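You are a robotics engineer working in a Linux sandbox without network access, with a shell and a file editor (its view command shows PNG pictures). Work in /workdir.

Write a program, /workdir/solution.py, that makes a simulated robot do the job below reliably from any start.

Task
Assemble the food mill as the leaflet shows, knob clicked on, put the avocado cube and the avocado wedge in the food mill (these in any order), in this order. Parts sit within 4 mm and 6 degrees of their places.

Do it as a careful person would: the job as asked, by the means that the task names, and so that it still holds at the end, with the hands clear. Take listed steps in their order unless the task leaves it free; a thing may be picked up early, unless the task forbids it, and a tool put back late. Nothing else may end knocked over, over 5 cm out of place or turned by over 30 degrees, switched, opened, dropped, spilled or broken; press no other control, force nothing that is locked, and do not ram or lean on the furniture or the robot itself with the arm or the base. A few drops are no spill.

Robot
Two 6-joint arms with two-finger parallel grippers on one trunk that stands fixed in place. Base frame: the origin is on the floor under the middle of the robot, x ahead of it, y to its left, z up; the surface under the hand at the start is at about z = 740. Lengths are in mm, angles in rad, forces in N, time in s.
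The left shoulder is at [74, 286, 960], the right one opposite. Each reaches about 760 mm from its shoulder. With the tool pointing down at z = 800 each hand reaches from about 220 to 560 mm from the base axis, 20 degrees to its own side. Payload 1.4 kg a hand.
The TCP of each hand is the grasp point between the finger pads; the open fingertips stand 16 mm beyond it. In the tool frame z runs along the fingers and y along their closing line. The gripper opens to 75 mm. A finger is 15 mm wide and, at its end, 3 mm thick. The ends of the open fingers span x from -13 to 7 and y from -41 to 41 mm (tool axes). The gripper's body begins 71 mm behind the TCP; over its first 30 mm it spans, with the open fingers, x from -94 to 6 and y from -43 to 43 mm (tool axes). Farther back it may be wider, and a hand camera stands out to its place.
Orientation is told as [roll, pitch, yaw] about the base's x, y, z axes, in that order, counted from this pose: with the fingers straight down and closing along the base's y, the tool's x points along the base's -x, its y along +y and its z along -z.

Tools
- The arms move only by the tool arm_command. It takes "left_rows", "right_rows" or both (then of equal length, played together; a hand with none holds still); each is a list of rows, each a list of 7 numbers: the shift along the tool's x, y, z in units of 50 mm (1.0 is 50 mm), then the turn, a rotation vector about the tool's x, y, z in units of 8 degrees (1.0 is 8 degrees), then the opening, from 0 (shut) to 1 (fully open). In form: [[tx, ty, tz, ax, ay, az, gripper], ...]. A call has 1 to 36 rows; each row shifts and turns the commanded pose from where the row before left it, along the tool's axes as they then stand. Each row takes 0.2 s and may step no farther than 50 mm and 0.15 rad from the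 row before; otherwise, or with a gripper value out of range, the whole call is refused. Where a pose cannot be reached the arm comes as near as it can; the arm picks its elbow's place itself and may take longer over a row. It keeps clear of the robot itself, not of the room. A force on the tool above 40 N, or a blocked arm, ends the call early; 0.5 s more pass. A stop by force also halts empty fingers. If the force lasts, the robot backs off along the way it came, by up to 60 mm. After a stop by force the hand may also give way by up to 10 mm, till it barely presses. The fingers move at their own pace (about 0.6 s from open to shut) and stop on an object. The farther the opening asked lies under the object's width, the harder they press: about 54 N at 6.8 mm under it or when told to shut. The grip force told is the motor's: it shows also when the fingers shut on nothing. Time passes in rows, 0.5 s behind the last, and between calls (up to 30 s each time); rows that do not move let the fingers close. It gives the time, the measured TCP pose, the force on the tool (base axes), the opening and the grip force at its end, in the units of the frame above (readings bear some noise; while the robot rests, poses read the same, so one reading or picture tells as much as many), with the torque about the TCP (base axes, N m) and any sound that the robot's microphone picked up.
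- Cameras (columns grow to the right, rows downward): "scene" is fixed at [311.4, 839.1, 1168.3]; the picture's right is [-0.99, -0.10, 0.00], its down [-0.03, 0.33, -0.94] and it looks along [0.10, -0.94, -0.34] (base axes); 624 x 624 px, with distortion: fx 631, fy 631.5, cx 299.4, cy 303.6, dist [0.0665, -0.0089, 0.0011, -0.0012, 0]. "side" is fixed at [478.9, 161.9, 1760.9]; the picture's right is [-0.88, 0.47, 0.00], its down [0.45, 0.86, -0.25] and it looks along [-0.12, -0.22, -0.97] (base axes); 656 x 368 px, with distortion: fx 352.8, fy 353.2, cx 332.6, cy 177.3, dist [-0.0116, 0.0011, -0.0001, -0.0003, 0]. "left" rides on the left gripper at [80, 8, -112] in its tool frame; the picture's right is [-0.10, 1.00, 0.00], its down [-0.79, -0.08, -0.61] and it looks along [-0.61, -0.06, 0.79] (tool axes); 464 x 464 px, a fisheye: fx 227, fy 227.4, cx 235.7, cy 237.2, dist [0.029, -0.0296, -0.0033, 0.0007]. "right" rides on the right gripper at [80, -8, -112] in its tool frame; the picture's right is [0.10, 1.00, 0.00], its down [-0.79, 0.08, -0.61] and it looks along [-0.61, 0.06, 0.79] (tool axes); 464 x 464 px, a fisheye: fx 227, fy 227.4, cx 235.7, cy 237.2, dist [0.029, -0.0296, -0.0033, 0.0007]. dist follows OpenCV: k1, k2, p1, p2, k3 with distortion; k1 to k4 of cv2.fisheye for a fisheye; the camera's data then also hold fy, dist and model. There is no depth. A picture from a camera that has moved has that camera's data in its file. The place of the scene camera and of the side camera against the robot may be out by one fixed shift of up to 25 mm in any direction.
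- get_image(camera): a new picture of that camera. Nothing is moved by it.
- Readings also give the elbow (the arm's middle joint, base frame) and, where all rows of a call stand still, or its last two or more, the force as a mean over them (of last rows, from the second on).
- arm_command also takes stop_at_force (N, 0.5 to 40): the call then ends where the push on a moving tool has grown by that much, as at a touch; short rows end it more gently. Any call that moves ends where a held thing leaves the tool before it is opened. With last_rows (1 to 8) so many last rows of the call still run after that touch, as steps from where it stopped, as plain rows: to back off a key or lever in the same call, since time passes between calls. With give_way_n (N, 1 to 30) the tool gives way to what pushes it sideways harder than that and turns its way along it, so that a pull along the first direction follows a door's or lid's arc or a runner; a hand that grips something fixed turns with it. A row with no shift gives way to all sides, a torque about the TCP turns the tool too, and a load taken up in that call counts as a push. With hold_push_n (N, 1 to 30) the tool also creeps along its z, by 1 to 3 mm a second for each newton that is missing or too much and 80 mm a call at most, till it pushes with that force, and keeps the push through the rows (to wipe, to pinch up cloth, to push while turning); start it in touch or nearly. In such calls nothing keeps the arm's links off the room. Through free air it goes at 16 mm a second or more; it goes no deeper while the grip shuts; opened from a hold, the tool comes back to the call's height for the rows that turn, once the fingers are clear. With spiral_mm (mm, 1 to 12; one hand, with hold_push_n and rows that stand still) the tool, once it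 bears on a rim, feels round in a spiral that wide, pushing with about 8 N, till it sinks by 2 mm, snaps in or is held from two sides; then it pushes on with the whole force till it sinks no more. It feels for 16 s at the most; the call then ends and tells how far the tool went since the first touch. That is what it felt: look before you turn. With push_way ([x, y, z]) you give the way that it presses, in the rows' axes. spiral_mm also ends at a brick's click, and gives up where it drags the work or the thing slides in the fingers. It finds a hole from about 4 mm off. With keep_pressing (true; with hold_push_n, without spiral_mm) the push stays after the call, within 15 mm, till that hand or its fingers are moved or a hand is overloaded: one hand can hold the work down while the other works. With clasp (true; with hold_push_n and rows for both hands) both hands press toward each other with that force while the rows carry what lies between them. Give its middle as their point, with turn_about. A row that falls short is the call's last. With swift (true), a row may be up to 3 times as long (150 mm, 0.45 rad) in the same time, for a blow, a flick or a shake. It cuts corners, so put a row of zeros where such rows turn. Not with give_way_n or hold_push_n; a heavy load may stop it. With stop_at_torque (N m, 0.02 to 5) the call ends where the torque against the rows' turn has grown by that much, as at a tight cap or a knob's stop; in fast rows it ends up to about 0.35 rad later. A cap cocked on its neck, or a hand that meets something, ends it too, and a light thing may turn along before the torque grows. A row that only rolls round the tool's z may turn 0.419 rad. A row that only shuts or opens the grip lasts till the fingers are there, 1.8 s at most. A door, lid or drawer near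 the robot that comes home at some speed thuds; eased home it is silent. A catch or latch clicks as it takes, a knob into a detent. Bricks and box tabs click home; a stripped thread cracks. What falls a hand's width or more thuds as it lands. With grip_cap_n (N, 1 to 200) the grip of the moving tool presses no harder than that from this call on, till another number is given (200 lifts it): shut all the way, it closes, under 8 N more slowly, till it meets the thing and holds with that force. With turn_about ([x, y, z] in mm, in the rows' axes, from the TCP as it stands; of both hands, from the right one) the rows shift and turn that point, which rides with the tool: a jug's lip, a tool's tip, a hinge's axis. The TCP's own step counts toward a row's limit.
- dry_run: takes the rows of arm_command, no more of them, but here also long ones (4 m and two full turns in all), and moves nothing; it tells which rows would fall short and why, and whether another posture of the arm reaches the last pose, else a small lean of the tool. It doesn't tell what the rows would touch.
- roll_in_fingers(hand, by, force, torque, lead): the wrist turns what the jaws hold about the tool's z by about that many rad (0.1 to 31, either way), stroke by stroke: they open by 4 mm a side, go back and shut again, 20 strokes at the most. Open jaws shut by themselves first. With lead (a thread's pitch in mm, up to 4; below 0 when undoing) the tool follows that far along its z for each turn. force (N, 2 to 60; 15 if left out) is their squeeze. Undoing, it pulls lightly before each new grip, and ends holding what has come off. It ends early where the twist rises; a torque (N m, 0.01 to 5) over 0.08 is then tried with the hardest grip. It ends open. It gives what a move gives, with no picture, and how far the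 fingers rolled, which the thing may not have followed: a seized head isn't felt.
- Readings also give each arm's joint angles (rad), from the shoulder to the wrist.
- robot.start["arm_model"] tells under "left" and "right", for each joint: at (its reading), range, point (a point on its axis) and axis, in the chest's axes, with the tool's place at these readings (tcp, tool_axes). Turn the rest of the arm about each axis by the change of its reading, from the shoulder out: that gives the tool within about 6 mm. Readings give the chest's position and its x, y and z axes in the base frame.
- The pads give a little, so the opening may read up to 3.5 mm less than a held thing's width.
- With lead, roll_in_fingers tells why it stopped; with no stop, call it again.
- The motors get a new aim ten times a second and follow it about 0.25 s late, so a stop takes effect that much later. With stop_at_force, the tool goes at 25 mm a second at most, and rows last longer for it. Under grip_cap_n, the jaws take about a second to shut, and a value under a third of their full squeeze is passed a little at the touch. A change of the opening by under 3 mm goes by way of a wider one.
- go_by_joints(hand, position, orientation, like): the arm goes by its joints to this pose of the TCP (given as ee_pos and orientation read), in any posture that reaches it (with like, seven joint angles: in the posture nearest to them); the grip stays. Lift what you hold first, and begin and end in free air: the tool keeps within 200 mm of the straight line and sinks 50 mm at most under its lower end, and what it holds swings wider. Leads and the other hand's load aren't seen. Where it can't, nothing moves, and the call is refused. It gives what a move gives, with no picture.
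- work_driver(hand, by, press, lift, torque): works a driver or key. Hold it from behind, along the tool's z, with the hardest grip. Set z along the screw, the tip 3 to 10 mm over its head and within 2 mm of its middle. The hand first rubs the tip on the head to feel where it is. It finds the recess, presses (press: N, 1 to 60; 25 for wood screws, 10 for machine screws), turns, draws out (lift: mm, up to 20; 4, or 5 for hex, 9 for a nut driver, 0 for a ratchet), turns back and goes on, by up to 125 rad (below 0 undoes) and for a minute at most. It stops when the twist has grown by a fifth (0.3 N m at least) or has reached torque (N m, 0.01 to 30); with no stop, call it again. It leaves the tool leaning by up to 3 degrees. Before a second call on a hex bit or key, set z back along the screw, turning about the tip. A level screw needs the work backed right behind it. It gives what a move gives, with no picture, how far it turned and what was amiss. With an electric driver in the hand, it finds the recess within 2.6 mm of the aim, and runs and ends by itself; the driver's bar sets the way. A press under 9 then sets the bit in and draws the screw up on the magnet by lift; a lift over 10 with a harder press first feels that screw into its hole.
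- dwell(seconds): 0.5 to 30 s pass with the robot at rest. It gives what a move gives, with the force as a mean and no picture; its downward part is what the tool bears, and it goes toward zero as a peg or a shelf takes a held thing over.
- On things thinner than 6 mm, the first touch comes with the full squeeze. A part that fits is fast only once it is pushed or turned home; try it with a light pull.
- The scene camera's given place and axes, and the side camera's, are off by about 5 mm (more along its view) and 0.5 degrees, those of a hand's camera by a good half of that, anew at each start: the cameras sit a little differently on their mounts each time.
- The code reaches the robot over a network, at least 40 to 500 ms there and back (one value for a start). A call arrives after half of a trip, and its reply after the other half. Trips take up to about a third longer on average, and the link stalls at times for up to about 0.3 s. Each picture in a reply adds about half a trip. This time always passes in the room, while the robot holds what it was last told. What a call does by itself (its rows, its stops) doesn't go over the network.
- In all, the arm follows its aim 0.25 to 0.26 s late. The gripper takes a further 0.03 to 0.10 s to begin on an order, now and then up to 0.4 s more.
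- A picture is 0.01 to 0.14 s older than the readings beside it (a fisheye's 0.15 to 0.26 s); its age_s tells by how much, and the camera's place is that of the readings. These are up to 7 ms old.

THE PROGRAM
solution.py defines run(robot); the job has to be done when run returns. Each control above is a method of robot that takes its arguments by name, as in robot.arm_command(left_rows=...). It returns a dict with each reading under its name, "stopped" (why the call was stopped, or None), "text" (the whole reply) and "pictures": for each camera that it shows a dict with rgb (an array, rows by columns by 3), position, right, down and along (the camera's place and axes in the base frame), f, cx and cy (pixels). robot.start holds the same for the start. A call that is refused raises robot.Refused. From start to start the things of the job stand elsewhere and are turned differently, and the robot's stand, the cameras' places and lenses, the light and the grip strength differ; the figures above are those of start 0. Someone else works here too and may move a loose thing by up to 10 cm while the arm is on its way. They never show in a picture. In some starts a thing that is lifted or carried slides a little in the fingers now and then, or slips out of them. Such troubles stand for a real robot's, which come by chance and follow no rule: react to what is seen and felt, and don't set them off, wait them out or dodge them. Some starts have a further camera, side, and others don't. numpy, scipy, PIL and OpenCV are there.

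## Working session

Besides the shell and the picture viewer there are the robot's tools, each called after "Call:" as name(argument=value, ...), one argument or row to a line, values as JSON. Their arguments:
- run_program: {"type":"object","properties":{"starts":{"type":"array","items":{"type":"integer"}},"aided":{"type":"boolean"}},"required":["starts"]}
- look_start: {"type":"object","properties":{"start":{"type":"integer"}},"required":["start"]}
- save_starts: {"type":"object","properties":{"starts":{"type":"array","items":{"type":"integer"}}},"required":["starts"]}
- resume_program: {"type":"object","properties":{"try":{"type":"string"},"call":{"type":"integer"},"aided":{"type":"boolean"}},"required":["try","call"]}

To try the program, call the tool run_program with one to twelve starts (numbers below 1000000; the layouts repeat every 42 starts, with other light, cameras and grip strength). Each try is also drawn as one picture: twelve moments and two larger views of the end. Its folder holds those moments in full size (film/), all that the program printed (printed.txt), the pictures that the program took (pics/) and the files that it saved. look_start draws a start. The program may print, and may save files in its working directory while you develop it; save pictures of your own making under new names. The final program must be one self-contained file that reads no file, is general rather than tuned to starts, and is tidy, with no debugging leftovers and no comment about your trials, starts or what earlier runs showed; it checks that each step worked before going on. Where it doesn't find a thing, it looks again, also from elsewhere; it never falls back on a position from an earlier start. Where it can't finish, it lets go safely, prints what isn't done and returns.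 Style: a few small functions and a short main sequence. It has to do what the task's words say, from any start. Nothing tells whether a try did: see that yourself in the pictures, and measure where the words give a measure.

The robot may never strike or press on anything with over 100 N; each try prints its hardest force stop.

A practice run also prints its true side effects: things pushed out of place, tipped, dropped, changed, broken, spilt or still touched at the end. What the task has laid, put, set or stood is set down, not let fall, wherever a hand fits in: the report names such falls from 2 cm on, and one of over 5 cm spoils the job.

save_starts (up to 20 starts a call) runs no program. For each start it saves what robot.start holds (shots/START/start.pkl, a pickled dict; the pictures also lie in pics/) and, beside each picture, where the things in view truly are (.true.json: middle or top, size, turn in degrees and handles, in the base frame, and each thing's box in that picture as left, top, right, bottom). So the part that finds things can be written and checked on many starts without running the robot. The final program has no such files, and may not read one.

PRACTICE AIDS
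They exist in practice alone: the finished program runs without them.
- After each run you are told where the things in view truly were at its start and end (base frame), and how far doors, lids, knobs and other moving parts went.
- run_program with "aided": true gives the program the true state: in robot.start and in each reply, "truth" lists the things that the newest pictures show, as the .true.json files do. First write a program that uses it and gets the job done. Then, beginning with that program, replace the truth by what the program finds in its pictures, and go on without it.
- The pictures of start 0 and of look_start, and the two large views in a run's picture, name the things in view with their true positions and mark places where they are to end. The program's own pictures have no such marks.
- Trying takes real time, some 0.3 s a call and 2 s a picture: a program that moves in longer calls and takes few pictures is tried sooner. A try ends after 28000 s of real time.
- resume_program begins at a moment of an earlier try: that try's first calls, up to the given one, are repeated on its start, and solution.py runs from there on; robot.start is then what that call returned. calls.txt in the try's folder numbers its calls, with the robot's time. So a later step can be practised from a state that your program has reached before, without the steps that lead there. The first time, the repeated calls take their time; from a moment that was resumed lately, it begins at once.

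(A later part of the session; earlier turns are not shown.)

```bash
cd /workdir; cat src/d_map.py src/e_things.py src/f_search.py src/g_room.py
```

```text
# ---------------------------------------------------------------- self-calibration from matched features

PLAY = np.radians([0.2, 0.15, 0.15, 0.2, 0.3, 0.25])
WORK_AREA = np.array([[150, -520], [760, 520]])


def counter_grid(step, z=TABLE):
    x, y = (np.arange(low, high, step) for low, high in WORK_AREA.T)
    return grid(x, y, [z]).reshape(len(x), len(y), 3)


def add_features(view):
    grey = cv2.cvtColor(view.rgb, cv2.COLOR_RGB2GRAY)
    sift = cv2.SIFT_create(contrastThreshold=0.012, edgeThreshold=8, enable_precise_upscale=True)
    keys, codes = sift.detectAndCompute(grey, cv2.erode(view.clear, np.ones((9, 9))))
    small = [i for i, key in enumerate(keys) if key.size < 9]
    view.spots = view.rays(np.array([keys[i].pt for i in small]).reshape(-1, 2))
    view.codes = np.sqrt(codes[small] / codes[small].sum(1, keepdims=True)) if small else np.zeros((0, 128))


def add_grain(view):
    """The counter's wood grain as seen from straight above, and where a whole patch of it shows."""
    places = counter_grid(1.5)
    pixels = view.project(places)
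    light = np.log(sample(view.rgb.astype(np.float32).sum(2), pixels) + 10)
    steep = norm(places - view.eye, axis=-1) < 1.8 * (view.eye[2] - TABLE)
    wood = (sample(colours(view)[..., WOOD] * view.clear, pixels) > 0.3) & steep
    view.grain = cv2.GaussianBlur(light, (0, 0), 1.2) - cv2.GaussianBlur(light, (0, 0), 4)
    view.grain_clear = ndimage.minimum_filter(wood, 37, mode='constant')
    view.grain_frame = view.frame


def grain_rays(view, cells):
    return unit(apply(inv(view.grain_frame), np.c_[WORK_AREA[0] + 1.5 * cells, np.full(len(cells), TABLE)]))


def match_grain(a, b):
    """Rays of the patches of counter that two views share."""
    found = []
    for row, column in 16 * np.argwhere((a.grain_clear & b.grain_clear)[::16, ::16]):
        if min(row, column, len(a.grain) - row - 1, len(a.grain[0]) - column - 1) < 24:
            continue
        score = cv2.matchTemplate(b.grain[row - 24:row + 25, column - 24:column + 25],
                                  a.grain[row - 14:row + 15, column - 14:column + 15], cv2.TM_CCOEFF_NORMED)
        r, c = np.unravel_index(score.argmax(), score.shape)
        if score[r, c] > 0.65 and 0 < r < 20 and 0 < c < 20:
            slope = np.array([score[r + 1, c] - score[r - 1, c], score[r, c + 1] - score[r, c - 1]]) / 2
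            bend = 2 * score[r, c] - np.array([score[r + 1, c] + score[r - 1, c], score[r, c + 1] + score[r, c - 1]])
            if bend.min() > 0.02:
                found.append([row, column, *(slope / bend + [row + r - 10, column + c - 10])])
    found = np.reshape(found, (-1, 4))
    return grain_rays(a, found[:, :2]), grain_rays(b, found[:, 2:])


def match_features(a, b, limit):
    """Rays of the features that two views share."""
    if min(len(a.codes), len(b.codes)) < 3:
        return np.zeros((0, 3)), np.zeros((0, 3))
    likeness = a.codes @ b.codes.T
    best, rows = likeness.argmax(1), np.arange(len(likeness))
    second, first = np.partition(likeness, -2, axis=1)[:, -2:].T
    good = (likeness.argmax(0)[best] == rows) & (1 - first < 0.56 * (1 - second))
    good &= np.abs(skew(a.frame, a.spots, b.frame, b.spots[best])) < limit
    return a.spots[good], b.spots[best[good]]


def turned(frames, rays):
    return (frames[..., :3, :3] @ rays[..., None])[..., 0]


def skew(frames_a, rays_a, frames_b, rays_b):
    """How far (px) two rays are from meeting."""
    b, base = turned(frames_b, rays_b), frames_b[..., :3, 3] - frames_a[..., :3, 3]
    cross_a, cross_b = np.cross(base, turned(frames_a, rays_a)), np.cross(base, b)
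    return 227 * np.sum(cross_a * b, -1) / np.sqrt(np.sum(cross_a ** 2 + cross_b ** 2, -1) + 1)


def land(frames, rays, z=TABLE):
    """Where rays meet a level plane."""
    eye, way = frames[..., :3, 3], turned(frames, rays)
    return eye + way * (z - eye[..., 2:]) / way[..., 2:]


def apart_on_counter(frames_a, rays_a, frames_b, rays_b):
    gap = (land(frames_a, rays_a) - land(frames_b, rays_b))[..., :2] * [0.7, 0.4]
    return gap.reshape(gap.shape[:-2] + (-1,))


class Atlas:
    """All pictures so far. What they share tells how far each joint is from its reading."""

    def __init__(self):
        self.views, self.ties = [], []

    def add(self, view, limit):
        add_features(view)
        gaps = [norm(old.eye - view.eye) for old in self.views]
        unlike = [gap + 200 * norm(old.frame[:3, :3] - view.frame[:3, :3]) for old, gap in zip(self.views, gaps)]
        for i in [i for i in np.argsort(unlike) if gaps[i] > 30][:8]:
            self.ties.append((i, len(self.views), skew, *match_features(self.views[i], view, limit)))
        self.views.append(view)

    def anchor(self, first=0):
        """Tie the views from first on to the counter's plane by its grain."""
        for view in self.views[first:]:
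            add_grain(view)
        self.ties += [(i, j, apart_on_counter, *match_grain(self.views[i], self.views[j]))
                      for i, j, measure, _, _ in self.ties if j >= first and measure is skew]

    def adjust(self, widths, first=0):
        """Solve for the joint errors of the views from first on; widths (px) damp false matches."""
        ties = [tie for tie in self.ties if tie[1] >= first and len(tie[3])]
        free, steps = self.views[first:], np.vstack([np.zeros(6), 1e-4 * np.eye(6)])
        for width in widths:
            stiff, pull = self.expectation(free, first == 0)
            frames = {k: self.views[k].camera(self.views[k].error + steps)[:, None] for tie in ties for k in tie[:2]}
            for i, j, measure, rays_i, rays_j in ties:
                a, b = frames[i], frames[j]
                miss = measure(a[0], rays_i, b[0], rays_j)
                slope = 1e4 * (np.vstack([measure(a[1:], rays_i, b[0], rays_j), measure(a[0], rays_i, b[1:], rays_j)]) - miss)
                slots = (6 * (np.array([[i], [j]]) - first) + np.arange(6)).ravel()
                slope, slots = slope[slots >= 0], slots[slots >= 0]
                trust = 4 / (1 + (miss / width) ** 2) ** 2 / max(1, width ** 2)
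                stiff[np.ix_(slots, slots)] += slope * trust @ slope.T
                pull[slots] += slope @ (trust * miss)
            for view, change in zip(free, np.linalg.solve(stiff, pull).reshape(-1, 6)):
                view.correct(view.error - change)

    @staticmethod
    def expectation(views, learn):
        """Joint errors lie near each arm's offsets, or near each other while those are being learnt."""
        same = np.array([[a.arm is b.arm for b in views] for a in views])
        cover = np.kron(np.eye(len(views)), np.diag(PLAY ** 2)) + learn * np.kron(same, np.radians(3) ** 2 * np.eye(6))
        stiff = inv(cover)
        return stiff, stiff @ np.ravel([view.error - (not learn) * view.arm.offset for view in views])
# ---------------------------------------------------------------- the things (origin under the middle, z up)

class Thing(Shape):
    """A shape with a name and a pose. Its first piece is the one that stands out most in pictures."""

    def __init__(self, name, pieces, lines=(), lies=()):
        super().__init__(pieces, [(line, ANY_EDGE) for line in lines])
        self.name, self.lies, self.frame = name, lies, None
        terms = [(points, colour) for points, colour, _ in pieces if colour is not None]
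        terms += [(np.vstack([along(line, 2) for line in lines]), EDGE)] if len(lines) else []
        marks, rng, skin = [], np.random.default_rng(0), cKDTree(self.skin)
        for points, colour in terms:
            halo = points + 8 * unit(points - points.mean(0))
            halo = halo[np.argsort(-skin.query(halo)[0])[:len(halo) // 2]]
            marks += [np.c_[rng.choice(spots, 48), np.full((48, 2), [colour, sign])] for spots, sign in ((points, 1), (halo, -0.7 * (colour != WOOD)))]
        self.marks = np.stack(marks, 1).reshape(-1, 5)

    @property
    def centre(self):
        return apply(self.frame, self.middle[None])[0]


def blade(radius, angle):
    return np.stack([radius * np.cos(angle), radius * np.sin(angle), 1 + 17.7 * (angle / np.pi - 0.5)], -1)


def chunk(length, taper):
    """A piece of avocado: widest at the top, and thinner toward its ends."""
    x, y, z = block([-10.75, -length / 2, 0], [10.75, length / 2, 23.3], 4).T
    end, flare = taper * (2 * y / length) ** 2, 0.88 + z / 95
    return np.stack([x * (1 - end) * flare, y * (1 if taper else flare), z + end * (10.5 - 1.3 * z)], -1)


POST_TOP, TUBE_TOP, RIM, SEAT = 106.0, 70.5, 68.0, 4.0
ON_SIDE, ANY_WAY = [90], range(5, 125, 5)
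HALF_TURN = np.linspace(0.5, 1.5, 64) * np.pi
CRANK_GRIP = lathe(*[(9.7 - 4.4 * s * s, 83.5 + 13.5 * s) for s in np.linspace(-1, 1, 13)]) + [48.6, 0, 0]

BASIN = Thing('basin', [(lathe((42, 0), (58, 18), (68, 44), (71, 66)), YELLOW, None), (lathe((50, 66), (66, 70)), GREY, None),
                        (lathe((0, 4), (42, 4), step=3), None, None)],
              [ring(72.5, 72), ring(67, 72)])
HOPPER = Thing('hopper', [(block([90, -11.5, 54], [152, 11.5, 68], 3), RED, LESS_RED), (block([74, -8, 60], [90, 8, 64]), None, None),
                          (lathe((40, SEAT), (45.6, SEAT), (46, 18), (71.6, RIM), (76, RIM)), None, None),
                          (lathe((62, 40), (76, 40), (76, 36), (60, 36), (48, 18), (48, 0)), None, None)],
               [ring(76, RIM), ring(71.6, RIM), ring(40, SEAT)])
DISC = Thing('disc', [(lathe((0, 2), (44.5, 2)), GREY, None), (lathe((3.5, 8), (3.5, POST_TOP), (0, POST_TOP)), None, ANY_EDGE),
                      (lathe((7, 0), (7, 5)), None, None)], [ring(44.5, 2)], ANY_WAY)
PADDLE = Thing('paddle', [(CRANK_GRIP, RED, LESS_RED), (lathe((8.8, 0), (8.8, TUBE_TOP), (4.4, TUBE_TOP)), GREY, ANY_EDGE),
                          (blade(*grid(np.arange(9, 42.5, 1.5), HALF_TURN).T), GREY, None),
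                          (block([9, -6, 66], [54, 6, 70]), GREY, None)],
               [np.vstack([blade(12, HALF_TURN[:1]), blade(42, HALF_TURN), blade(12, HALF_TURN[-1:])]), ring(4.4, TUBE_TOP)], ANY_WAY)
SPRING = Thing('spring', [(lathe((7.2, 0), (7.2, 20)), GREY, ANY_EDGE), (lathe((6, 0), (6, 20)), EDGE, None)], [], ON_SIDE)
KNOB = Thing('knob', [(lathe((5, 0), (9.5, 0), (11.4, 1.9), (11.4, 16.1), (9.5, 18), (0, 18)), BLACK, LIGHTER)], [], ON_SIDE)
CUBE = Thing('avocado cube', [(chunk(28, 0), GREEN, LESS_GREEN)])
WEDGE = Thing('avocado wedge', [(chunk(47, 0.4), GREEN, LESS_GREEN)])
DISH = Thing('dish', [(along(rounded(116, 60, 14, 5), 2), BLUE, None), (along(rounded(122, 66, 17, 9), 2), None, None),
                      (block([-55, -27, 3], [55, 27, 4]), None, None)], [rounded(126, 70, 19, 9)])
BOARD = Thing('board', [(along(rounded(150, 100, 10, 12), 2), EDGE, None), (block([-74, -49, 11], [74, 49, 12]), WOOD, None),
                        (lathe((3.5, 12), (3.5, 34)) - [28, 0, 0], EDGE, None), (lathe((3.5, 12), (3.5, 22)) + [52, -28, 0], EDGE, None)],
              [rounded(150, 100, 10, 12)])
THINGS = [BASIN, HOPPER, DISH, BOARD, DISC, PADDLE, WEDGE, CUBE, KNOB, SPRING]
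# ---------------------------------------------------------------- finding the things

def blend(views, pictures, places):
    """Mean of what the views show at these places; a picture's last channel is its weight."""
    total = np.float32(0)
    for view, picture in zip(views, pictures):
        nearness = np.minimum(1, (250 / norm(places - view.eye, axis=-1, keepdims=True)) ** 3).astype(np.float32)
        total = total + nearness * sample(picture, view.project(places))
    return total[..., :-1] / (total[..., -1:] + 10)


def weighted(picture, weight):
    return (255 * np.dstack([picture, np.ones(weight.shape)]) * weight[..., None]).astype(np.uint8)


class Volume:
    """For each small cell of the space over the counter, the mean colours that the views show in its direction."""
    CELL = np.array([3.0, 3.0, 4.0])

    def __init__(self, views):
        self.low, self.views = np.r_[WORK_AREA[0], TABLE - 4], views
        pictures = [weighted(colours(view), view.clear) for view in views]
        self.cells = np.stack([blend(views, pictures, counter_grid(3, z)).astype(np.float16) for z in TABLE + np.arange(-4, 112, 4)], 2)
        self.find_counter()

    def find_counter(self):
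        """The cells over the counter, and how far each lies behind the foot of the leaflets that lean at its back."""
        wood = ndimage.binary_opening(self.cells[:, :, 1, WOOD] > 0.6, np.ones((3, 3)))
        labels = ndimage.label(wood)[0]
        wood, rows = labels == np.bincount(labels[wood]).argmax(), np.arange(len(wood))[:, None]
        hull = cv2.convexHull(np.argwhere(wood)[:, ::-1].astype(np.int32))
        self.counter = cv2.fillConvexPoly(np.zeros(wood.shape, np.uint8), hull, 1) > 0
        foot = ndimage.median_filter((wood * rows).max(0), 51)
        self.behind = 3 * np.maximum(rows - np.where(self.counter.any(0) & (foot > 110), foot, len(rows)), 0)
        self.counter &= self.behind == 0

    def match(self, thing, places, count=None):
        """How well the colours at these places of a thing's marks agree with it."""
        colour, sign = thing.marks[:count, 3].astype(int), thing.marks[:count, 4]
        i, j, k = (np.clip((places[..., n] - self.low[n]) / self.CELL[n] + 0.5, 0, self.cells.shape[n] - 1).astype(np.int32)
                   for n in range(3))
        return (self.cells[i, j, k, colour] * (self.counter[i, j] | (sign < 0) | (thing is HOPPER))).astype(np.float32) @ sign / (sign > 0).sum()

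    def draw_cells(self, thing, heights, rng):
        """Random places at these heights where a patch of the thing's main colour stands out."""
        layers = self.cells[..., int(thing.marks[0, 3])].astype(np.float32).transpose(2, 0, 1)
        weight = np.maximum(layers - ndimage.uniform_filter(layers, (1, 13, 13)), 0) ** 3 * (self.counter | (thing is HOPPER)) + 1e-9
        sums = np.cumsum(weight, dtype=float)
        ends = np.r_[0, sums.reshape(len(layers), -1)[:, -1]]
        k = np.clip(np.round((heights - self.low[2]) / self.CELL[2]).astype(int), 0, len(layers) - 1)
        _, i, j = np.unravel_index(np.searchsorted(sums, rng.uniform(ends[k], ends[k + 1])), layers.shape)
        return np.c_[np.c_[i, j] * self.CELL[:2] + self.low[:2], heights]


def guesses(thing, volume, floors, tilts, rng, count=100000):
    """Poses at which a thing, resting at one of these heights, agrees with the colours: best first."""
    yaw, roll = rng.uniform(-np.pi, np.pi, (2, 3000))
    turns = (spin('z', yaw) @ spin('y', np.radians(rng.choice(tilts, 3000))) @ spin('z', roll)).astype(np.float32)
    marks, lowest = apply(turns, thing.marks[:, :3]), (turns[:, 2, :3] @ thing.skin[::len(thing.skin) // 400 + 1].T).min(1)
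    which = rng.integers(3000, size=count)
    keys = marks[:, ::len(thing.marks) // 48]
    key = keys.mean(1)[which] if keys[0].std(0).max() < 20 else keys[which, rng.integers(48, size=count)]
    z = rng.choice(floors, count) - lowest[which]
    at = volume.draw_cells(thing, z + key[:, 2], rng) - key
    for number, keep in ((16, 12000), (64, 2000), (None, 2000)):
        best = np.argsort(-volume.match(thing, at[:, None] + marks[which, :number], number))[:keep]
        at, which = at[best], which[best]
    frames = distinct(thing, pose(at) @ turns[which], 30)
    freedom = np.array([1, 1, 0.3, 0, 0, 50 / thing.size]) + (len(tilts) > 1) * np.array([0, 0, 0.5, 1, 1, 0])
    for step in (4, 3, 3, 2, 2, 1.5, 1):
        moves = rng.normal(0, step, (len(frames), 20, 6)) * freedom * (np.arange(20) > 0)[:, None]
        tries = about(apply(frames, thing.middle[None]), nudge(moves)) @ frames[:, None]
        scores = volume.match(thing, apply(tries, thing.marks[:, :3]))
        frames = tries[np.arange(len(frames)), scores.argmax(1)]
    return frames[np.argsort(-scores.max(1))]


def distinct(thing, frames, count):
    """The first poses that differ from those before them in place or turn."""
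    axis = frames[:, :3, 1 if thing in (CUBE, WEDGE) else 2]
    keys = np.hstack([apply(frames, thing.middle[None])[:, 0] / 14, 2 * (axis[:, None] * axis[..., None]).reshape(-1, 9)])
    kept, left = [], np.arange(len(frames))
    while len(left) and len(kept) < count:
        kept.append(left[0])
        left = left[norm(keys[left] - keys[left[0]], axis=1) > 1]
    return frames[kept]


def best_views(views, thing, frame, count):
    points = apply(frame, thing.skin[::len(thing.skin) // 50])
    worth = [np.mean(sample(view.clear, view.project(points))) ** 2 / norm(points.mean(0) - view.eye) for view in views]
    return [views[i] for i in np.argsort(worth)[::-1][:count] if worth[i] > 0]


def refine(thing, frame, views, reaches=(4, 3, 2, 1.5)):
    """A thing's pose from its edges, starting at frame, and the share of its outline that lies on edges."""
    centre, tilt = apply(frame, thing.middle[None])[0], 10 * (frame[2, 2] < 0.999 or len(thing.lies) > 1) + 0.1

    def place(x, i, j):
        return pose(x[..., 6 + 3 * j:9 + 3 * j]) @ about(centre, nudge(x[..., :6])) @ frame

    spread = np.r_[6, 6, 3, tilt, tilt, 15, np.repeat([view.play for view in views], 3)]
    x, hits, counts = fit([thing], views, place, spread, reaches)
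    return about(centre, nudge(x[:6])) @ frame, hits.sum() / (counts.sum() + 10)


def find(thing, volume, floors):
    """The pose at which a thing shows best, and the share of its outline that shows there."""
    others = cKDTree(obstacles(thing)[::3])
    best, rng = (0, 0, None), np.random.default_rng(0)
    for _ in range(4):
        for tilts in [[0]] + [thing.lies] * bool(thing.lies):
            frames = guesses(thing, volume, floors, tilts, rng)
            frames = frames[others.query(apply(frames, thing.middle[None])[:, 0])[0] > 6]
            for frame in distinct(thing, frames, 5 if thing.size < 35 else 3):
                frame, share = refine(thing, frame, best_views(volume.views, thing, frame, 5))
                score = share ** 2 * volume.match(thing, apply(frame, thing.marks[:, :3]))
                best = max(best, (score, share, frame), key=lambda entry: entry[0])
        if best[1] > 0.65:
            break
    return best[2], best[1]
# ---------------------------------------------------------------- what stands in the way

def clutter(volume, known):
    """Points on top of whatever else hides the counter, on the leaflets, and over the neighbours' low things."""
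    places, pictures = counter_grid(3), []
    for view in volume.views:
        colour, free = colours(view), depth_picture(view, places[volume.counter]) < 1e4
        free &= cv2.erode(depth_picture(view, known), np.ones((11, 11))) == 1e4
        pictures.append(weighted(1 - colour[..., WOOD] * (1 - colour[..., YELLOW]), view.clear * free))
    for z in TABLE + np.arange(20, 86, 5):
        solid = blend(volume.views, pictures, counter_grid(3, z))[..., 0] > 0.75
        places[ndimage.binary_dilation(ndimage.binary_opening(solid & volume.counter, np.ones((3, 3)))), 2] = z + 5
    places[volume.behind > 0, 2] = TABLE + 1.4 * volume.behind[volume.behind > 0]
    places[:, ~ndimage.binary_dilation(volume.counter.any(0), iterations=12), 2] = TABLE + 25
    places = places[places[..., 2] > TABLE]
    return places[cKDTree(known[:, :2]).query(places[:, :2], distance_upper_bound=5)[0] > 5]


class Relief:
    """The height of a cloud of points seen from above, widened by each of some margins."""
    CELL = 1.5

    def __init__(self, points, margins=(2, 4.5, 7.5, 12)):
        self.low = points[:, :2].min(0) - 30
        cells = ((points[:, :2] - self.low) / self.CELL).astype(int)
        top = np.full(cells.max(0) + 20, TABLE, np.float32)
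        np.maximum.at(top, tuple(cells.T), points[:, 2].astype(np.float32))
        discs = [cv2.getStructuringElement(cv2.MORPH_ELLIPSE, (2 * round(margin / self.CELL) + 1,) * 2) for margin in margins]
        self.layers = np.dstack([cv2.dilate(top, disc) for disc in discs])

    def headroom(self, frames, body):
        """How far a body stays above the relief at each of these poses, for each margin."""
        flat, out = frames.reshape(-1, 4, 4).astype(np.float32), [np.zeros((0, self.layers.shape[2]))]
        for first in range(0, len(flat), 200):
            points = apply(flat[first:first + 200], body.astype(np.float32))
            i, j = (np.clip((points[..., n] - self.low[n]) / self.CELL, 0, self.layers.shape[n] - 1).astype(np.int32) for n in (0, 1))
            out.append((points[..., 2:] - self.layers[i, j]).min(1))
        return np.vstack(out).reshape(frames.shape[:-2] + self.layers.shape[2:])

    def crowding(self, frames, body):
        """A cost that grows as the body comes near the relief; inf where it touches."""
        room = self.headroom(frames, body)
        return np.where(room[..., 0] > 0.8, rising(room, 2.5, 0) @ [3, 3, 1, 0.4][:room.shape[-1]], np.inf)


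def skins(things):
    return np.vstack([np.zeros((0, 3))] + [apply(thing.frame, thing.skin) for thing in things if thing.frame is not None])


def obstacles(*but):
    return skins(thing for thing in THINGS + [CLUTTER] if thing not in but)


CLUTTER = Shape([(np.zeros((1, 3)), None, None)])
CLUTTER.frame = np.eye(4)
```

```bash
cd /workdir; cat src/h_arm.py src/i_plan.py
```

```text
# ---------------------------------------------------------------- the arms

EASY = np.array([[-1.2, -0.9, 1.1, -0.9, 1.1, -0.9], [1.8, 1.4, 2.5, 1.1, 2.04, 0.9]])
HARD = np.array([[-2.0, -1.4, 0.5, -1.4, 0.3, -1.95], [2.6, 1.9, 2.9, 1.38, 2.84, 1.95]])
CAMERA = np.array([80.0, 0.0, -112.0])


def slide(start, end, shares):
    """Poses on the straight way between two poses."""
    return start @ nudge(np.outer(shares, six(inv(start) @ end)))


def gap(a, b):
    """How far two poses are apart: mm and degrees."""
    way = six(inv(a) @ b)
    return norm(way[..., :3], axis=-1), norm(way[..., 3:], axis=-1)


def strain(side, tools):
    """A cost that grows toward the joints' limits and the robot's own body; inf beyond them."""
    q = inverse(side, tools)
    nearest = apply(tools, np.array([CAMERA, [-94, 0, -70], [0, 0, 0]]))[..., 0].min(-1, keepdims=True)
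    over = np.concatenate([((q[..., None, :] - EASY) / (HARD - EASY)).max(-2), (170 - nearest) / 60], -1)
    return np.where((over < 1).all(-1), np.sum(np.maximum(over, 0) ** 2, -1), np.inf)


class Arm:
    """Its true joint angles are the readings q plus offset; aim is the pose that it was last told.
    load is the thing in its fingers, and hold that thing's pose in the tool's frame."""

    def __init__(self, robot, name):
        self.robot, self.name, self.side = robot, name, 1 if name == 'right' else -1
        self.offset, self.opening, self.load, self.hold, self.other = np.zeros(6), 75.0, None, None, None
        self.read(robot.start)
        self.aim = forward(self.side, self.q)
        self.mount = self.stated = inv(self.aim) @ picture_frame(robot.start['pictures'][name])

    def read(self, reply):
        turn = Rotation.from_euler('xyz', reply[self.name + '_orientation']).as_matrix()
        self.q = inverse(self.side, pose(reply[self.name + '_ee_pos'], turn) @ spin('y', np.pi))
        self.width, self.reply = reply[self.name + '_width'], reply
        if self.load:
            self.load.frame = self.tool @ self.hold

    @property
    def tool(self):
        return forward(self.side, self.q + self.offset)

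    def send(self, aims, **how):
        for first in range(0, len(aims), 36):
            part = aims[first:first + 36]
            steps = six(inv(np.array([self.aim, *part[:-1]])) @ part) / [50, 50, 50, 8, 8, 8]
            rows = [[*step, self.opening / 75] for step in steps.tolist()]
            self.read(self.robot.arm_command(**{self.name + '_rows': rows}, **how))
            self.aim = part[-1]
            if self.reply['stopped']:
                self.aim = forward(self.side, self.q)
                raise Trouble(f"the {self.name} arm was stopped: {self.reply['stopped']}")

    def shift(self, target, step=10, rest=2, **how):
        """Straight to a pose, allowing for the sag that the arm has now."""
        end = target @ inv(self.tool) @ self.aim
        count = int(max(np.divide(gap(self.aim, end), [step, 5]))) + 1
        self.send(slide(self.aim, end, np.minimum(np.arange(1, count + rest + 1) / count, 1)), **how)

    def settle(self, target, within=1.0, tries=4, step=10):
        """Shift until the readings show the pose; gives how far off they remain."""
        for _ in range(tries):
            if max(gap(self.tool, target)) < within:
                break
            self.shift(target, step)
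        return gap(self.tool, target)[0]

    def set_fingers(self, opening, force=200):
        self.opening = opening
        self.send(np.array([self.aim] * 6), grip_cap_n=force)

    def swing(self, path, step=35):
        """Along a path of true joint angles; gives the aims."""
        path = np.vstack([np.linspace(a, b, 8, endpoint=False) for a, b in zip(path, path[1:])] + [path[-1]])
        tools = forward(self.side, path)
        run = np.r_[0, np.cumsum(np.max(np.divide(gap(tools[:-1], tools[1:]), [[step], [6.5]]), 0))]
        marks = np.linspace(0, run[-1], int(run[-1]) + 2)
        return forward(self.side, np.stack([np.interp(marks, run, column) for column in path.T], -1) - self.offset)

    def travel(self, target):
        """Straight up, over everything in an arch, and straight down to a pose."""
        body, ceiling = hand_skin(max(self.width, self.opening))[::2], Relief(obstacles(self.load), [24])
        body = np.vstack([body, apply(self.hold, self.load.skin[::len(self.load.skin) // 300 + 1])]) if self.load else body

        def free(tools):
            lowest = (tools[..., 2, :3] @ body.T).min(-1) + tools[..., 2, 3]
            return (ceiling.headroom(tools, body)[..., 0] > 18) & (lowest > TABLE + (45 if self.load else 100))

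        ends = []
        for end in (self.tool, target):
            column = lifted(end, np.arange(0, 200, 5.0))
            last = (free(column[:-1]) | np.isinf(strain(self.side, column[1:])) | (np.arange(39) == 38)).argmax()
            ends.append(inverse(self.side, column[np.r_[0, :last + 1]]))
        line, raises = np.linspace(ends[0][-1], ends[1][-1], 30), np.outer(np.arange(0, 0.7, 0.025), [0, -1, 0, 0, 0, 0])
        need = free(forward(self.side, line[:, None] + raises)).argmax(1)
        need = np.minimum(np.maximum.accumulate(need), np.maximum.accumulate(need[::-1])[::-1])
        arch = line + raises[1] * ndimage.uniform_filter1d(ndimage.maximum_filter1d(need, 5).astype(float), 5)[:, None]
        legs = [(np.vstack([ends[0], arch[:1]]), 18), (arch, 25 if self.load else 35), (np.vstack([arch[-1:], ends[1][::-1]]), 18)]
        aims = np.vstack([self.swing(*leg)[1:] for leg in legs])
        self.send(np.vstack([slide(self.aim, aims[0], [0.5]), aims, aims[[-1, -1]]]))

    def park(self):
        self.travel(pointing([290, -400 * self.side, 1000], -0.3 * self.side, 0.25))

    def look(self):
        view = View(self.robot.get_image(camera=self.name)['pictures'][self.name], self)
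        mask_hands(view, (view.tool, self.width))
        return view
# ---------------------------------------------------------------- choosing grips and poses

def grips(spots, pads, headings=range(0, 360, 10), pitches=range(-40, 75, 10)):
    """Tool poses in a thing's frame that bring one of the pads (tool frame) to one of its spots."""
    heading, pitch, i, j = grid(headings, pitches, range(len(spots)), range(len(pads))).T
    return pointing(np.array(spots)[i], np.radians(heading), np.radians(pitch)) @ pose(-np.array(pads)[j])


class Handling:
    """How a thing is gripped (poses, width, force), how far the fingers must rise to clear it, what it
    sits on in the mill and how high, and from what height it goes in."""

    def __init__(self, thing, poses, width, force, clear, base=None, seat=0.0, entry=0.0):
        self.thing, self.poses, self.width, self.force, self.clear = thing, poses, width, force, clear
        self.base, self.seat, self.entry, self.opening = base, seat, entry, width + 14


TIP, PAD, DEEP = (0, 0, 12), (-1, 0, 9), (-4, 0, 4)
FINE_PITCHES = range(-40, 75, 5)
FACE_GRIPS = pose(KNOB.middle) @ spin('x', np.pi / 2) @ grips([(0, 0, 0)], [PAD, TIP], [0, 180], range(0, 360, 10))
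STEPS = [Handling(HOPPER, grips([(102, 0, 61)], [DEEP], [0, 180], FINE_PITCHES), 23, 200, 22, BASIN, 36, 36),
         Handling(DISC, grips([(0, 0, 96)], [DEEP]), 7, 200, 25, HOPPER, SEAT, RIM - SEAT),
         Handling(PADDLE, grips([(0, 0, 44), (0, 0, 54)], [DEEP]), 17.6, 200, 55, DISC, 5, POST_TOP - 5),
         Handling(SPRING, grips([(0, 0, 15)], [PAD, TIP], pitches=FINE_PITCHES), 14.4, 20, 18, DISC, 5 + TUBE_TOP, POST_TOP - 5 - TUBE_TOP),
         Handling(KNOB, np.vstack([grips([(0, 0, 13)], [PAD, TIP], pitches=FINE_PITCHES), FACE_GRIPS]), 22.8, 200, 18, DISC, 92, POST_TOP - 92),
         Handling(WEDGE, grips([(0, -7, 16), (0, 7, 16)], [PAD], [90, 270], range(-35, 50, 10)), 21.5, 12, 22, entry=RIM),
         Handling(CUBE, grips([(0, 0, 16)], [PAD], [90, 270], range(-35, 50, 5)), 21.5, 12, 22, entry=RIM)]


def hold_costs(step, frames, rise, crowding):
    """For each pose of a thing, each arm and each grip: how awkward it is to hold it there and to go straight up by rise."""
    tools, hand = frames[:, None] @ step.poses, hand_skin(step.opening)
    cost = np.stack([strain(side, tools) + strain(side, lifted(tools, rise)) for side in (-1, 1)], 1)
    _, firsts, tilts = np.unique(np.round(frames[:, 2, :3], 3) + 0, axis=0, return_index=True, return_inverse=True)
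    own = [Relief(apply(frames[i], step.thing.skin), (2, 4.5)).crowding(tools[i], hand) for i in firsts]
    cost += np.array(own)[tilts.ravel(), None]
    alive = np.isfinite(cost).any(1)
    cost.swapaxes(1, 2)[alive] += crowding(tools[alive], hand)[:, None]
    return cost


def free_spots(thing):
    """The roomiest spot in each stretch of the counter."""
    points = obstacles(thing)
    spots = grid(np.arange(270, 500, 15), np.arange(-260, 260, 13), [TABLE]).reshape(-1, 5, 8, 3).swapaxes(0, 1).reshape(5, -1, 3)
    room = cKDTree(points[::3, :2]).query(spots[..., :2])[0]
    return spots[range(5), room.argmax(1)][room.max(1) > thing.size + 8]


def resting_poses(thing):
    """Poses in which a thing can be put down on the way, to be gripped anew."""
    turns = [pose(turn=thing.frame[:3, :3])]
    if thing is KNOB and thing.frame[2, 2] < -0.3:
        turns = spin('y', np.radians([[100], [90]])) @ spin('z', np.radians(np.arange(0, 180, 10) * 2)[::1])
    turns = (spin('z', np.radians(np.arange(0, 360, 30)))[:, None] @ np.reshape(turns, (-1, 4, 4))).reshape(-1, 4, 4)
    points = apply(turns, thing.skin[::3])
    under = np.c_[points.mean(1)[:, :2], points[..., 2].min(1)]
    return (pose(free_spots(thing)[:, None] - under) @ turns).reshape(-1, 4, 4)


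def plan(step, goals, goal_costs):
    """The best arm (0 left, 1 right), grip and goal; the goal is a resting pose if no grip serves both ends."""
    world = Relief(obstacles(step.thing))
    start = hold_costs(step, step.thing.frame[None], 60, world.crowding)[0]
    direct = start + goal_costs
    if direct.min() > 7:
        rests = resting_poses(step.thing)
        resting = hold_costs(step, rests, 60, world.crowding)
        detour = start + resting + (resting + goal_costs.min(0)).min((1, 2), keepdims=True) + 4
        if detour.min(initial=np.inf) < direct.min():
            rest, side, grip = np.unravel_index(detour.argmin(), detour.shape)
            return side, step.poses[grip], rests[rest], False, detour.min()
    if np.isinf(direct.min()):
        raise Trouble(f'no grip brings the {step.thing.name} to its place')
    goal, side, grip = np.unravel_index(direct.argmin(), direct.shape)
    return side, step.poses[grip], goals[goal], True, direct.min()


def seat(step, yaw):
    """A part's pose in the mill, upright on what it sits on."""
    return pose(apply(step.base.frame, step.seat * UP[None])[0]) @ spin('z', yaw)


def seat_goals(step):
    """A part's poses in the mill, and the cost of holding it there for each pose, arm and grip."""
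    goals = seat(step, np.radians(np.arange(0, 360, 10)))
    return goals, hold_costs(step, goals, step.entry + 12, Relief(obstacles(step.thing)).crowding)


def avocado_goals(step):
    """The same for poses in which a piece of avocado touches the hopper's inside; low ones cost least."""
    around, out, yaw, tilt = grid(range(0, 360, 15), [27, 32, 37], [70, 90, 110], [0, 17, 34]).T
    goals = (pose(DISC.frame[:3, 3]) @ spin('z', np.radians(around)) @ pose(np.outer(out, [1, 0, 0]))
             @ spin('z', np.radians(yaw)) @ spin('x', -np.radians(tilt)) @ pose(-step.thing.middle))
    world = Relief(obstacles(step.thing), [1.5, 4.5])
    heights = 1 - world.headroom(goals, step.thing.skin[::3])[:, 0]
    goals, heights = lifted(goals, heights)[heights < 48], heights[heights < 48]

    def drop(tools, hand):
        height = np.maximum(2 - world.headroom(tools, hand)[:, 1], 0)
        return np.where(height < 20, height / 5, np.inf)

    return goals, hold_costs(step, goals, step.entry, drop) + heights[:, None, None] / 5 - 5


def arm_skin(side, tool, width):
    """Points on a hand, and along the middle of the arm."""
    joints = np.array([frame[:3, 3] for frame in links(side, inverse(side, tool))[1:4]])
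    return np.vstack([apply(tool, hand_skin(width)), along(joints, 15)])


def viewpoint(arm, spot, tools):
    """A pose from which an arm sees a spot from the side, while the other hand is at these poses."""
    rng, count = np.random.default_rng(0), 30000
    bearing, slope, distance, roll, up, across = rng.uniform([-np.pi, 0.3, 150, -1.7, -0.1, -0.7], [np.pi, 0.9, 300, 1.7, 0.25, 0.7], (count, 6)).T
    views = (pointing(spot, bearing, np.pi / 2 - slope) @ pose(-np.outer(distance, UP)) @ spin('z', roll)
             @ spin('x', across) @ spin('y', -up + np.abs(across) * 0.6) @ pose(-CAMERA))
    crosswise = np.abs(np.sin(bearing - azimuth(spot - apply(tools[0], CAMERA[None])[0])))
    cost = strain(arm.side, views) + distance / 50 + 6 * (1 - crosswise) + 4 * np.abs(slope - 0.5)
    order = np.argsort(cost)[:min(2500, np.isfinite(cost).sum())]
    views, cost, hand = views[order], cost[order], hand_skin(arm.opening)[::5]
    busy = cKDTree(np.vstack([arm_skin(-arm.side, tool, 40) for tool in tools]))
    cost += 20 * rising(busy.query(apply(views, hand), distance_upper_bound=80)[0].min(1), 70, 25)
    cost += 30 * rising(Relief(obstacles(), [15]).headroom(views, hand)[:, 0], 35, 5)
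    if not len(cost) or cost.min() > 20:
        raise Trouble('the free hand finds no place to watch from')
    return views[cost.argmin()]
```

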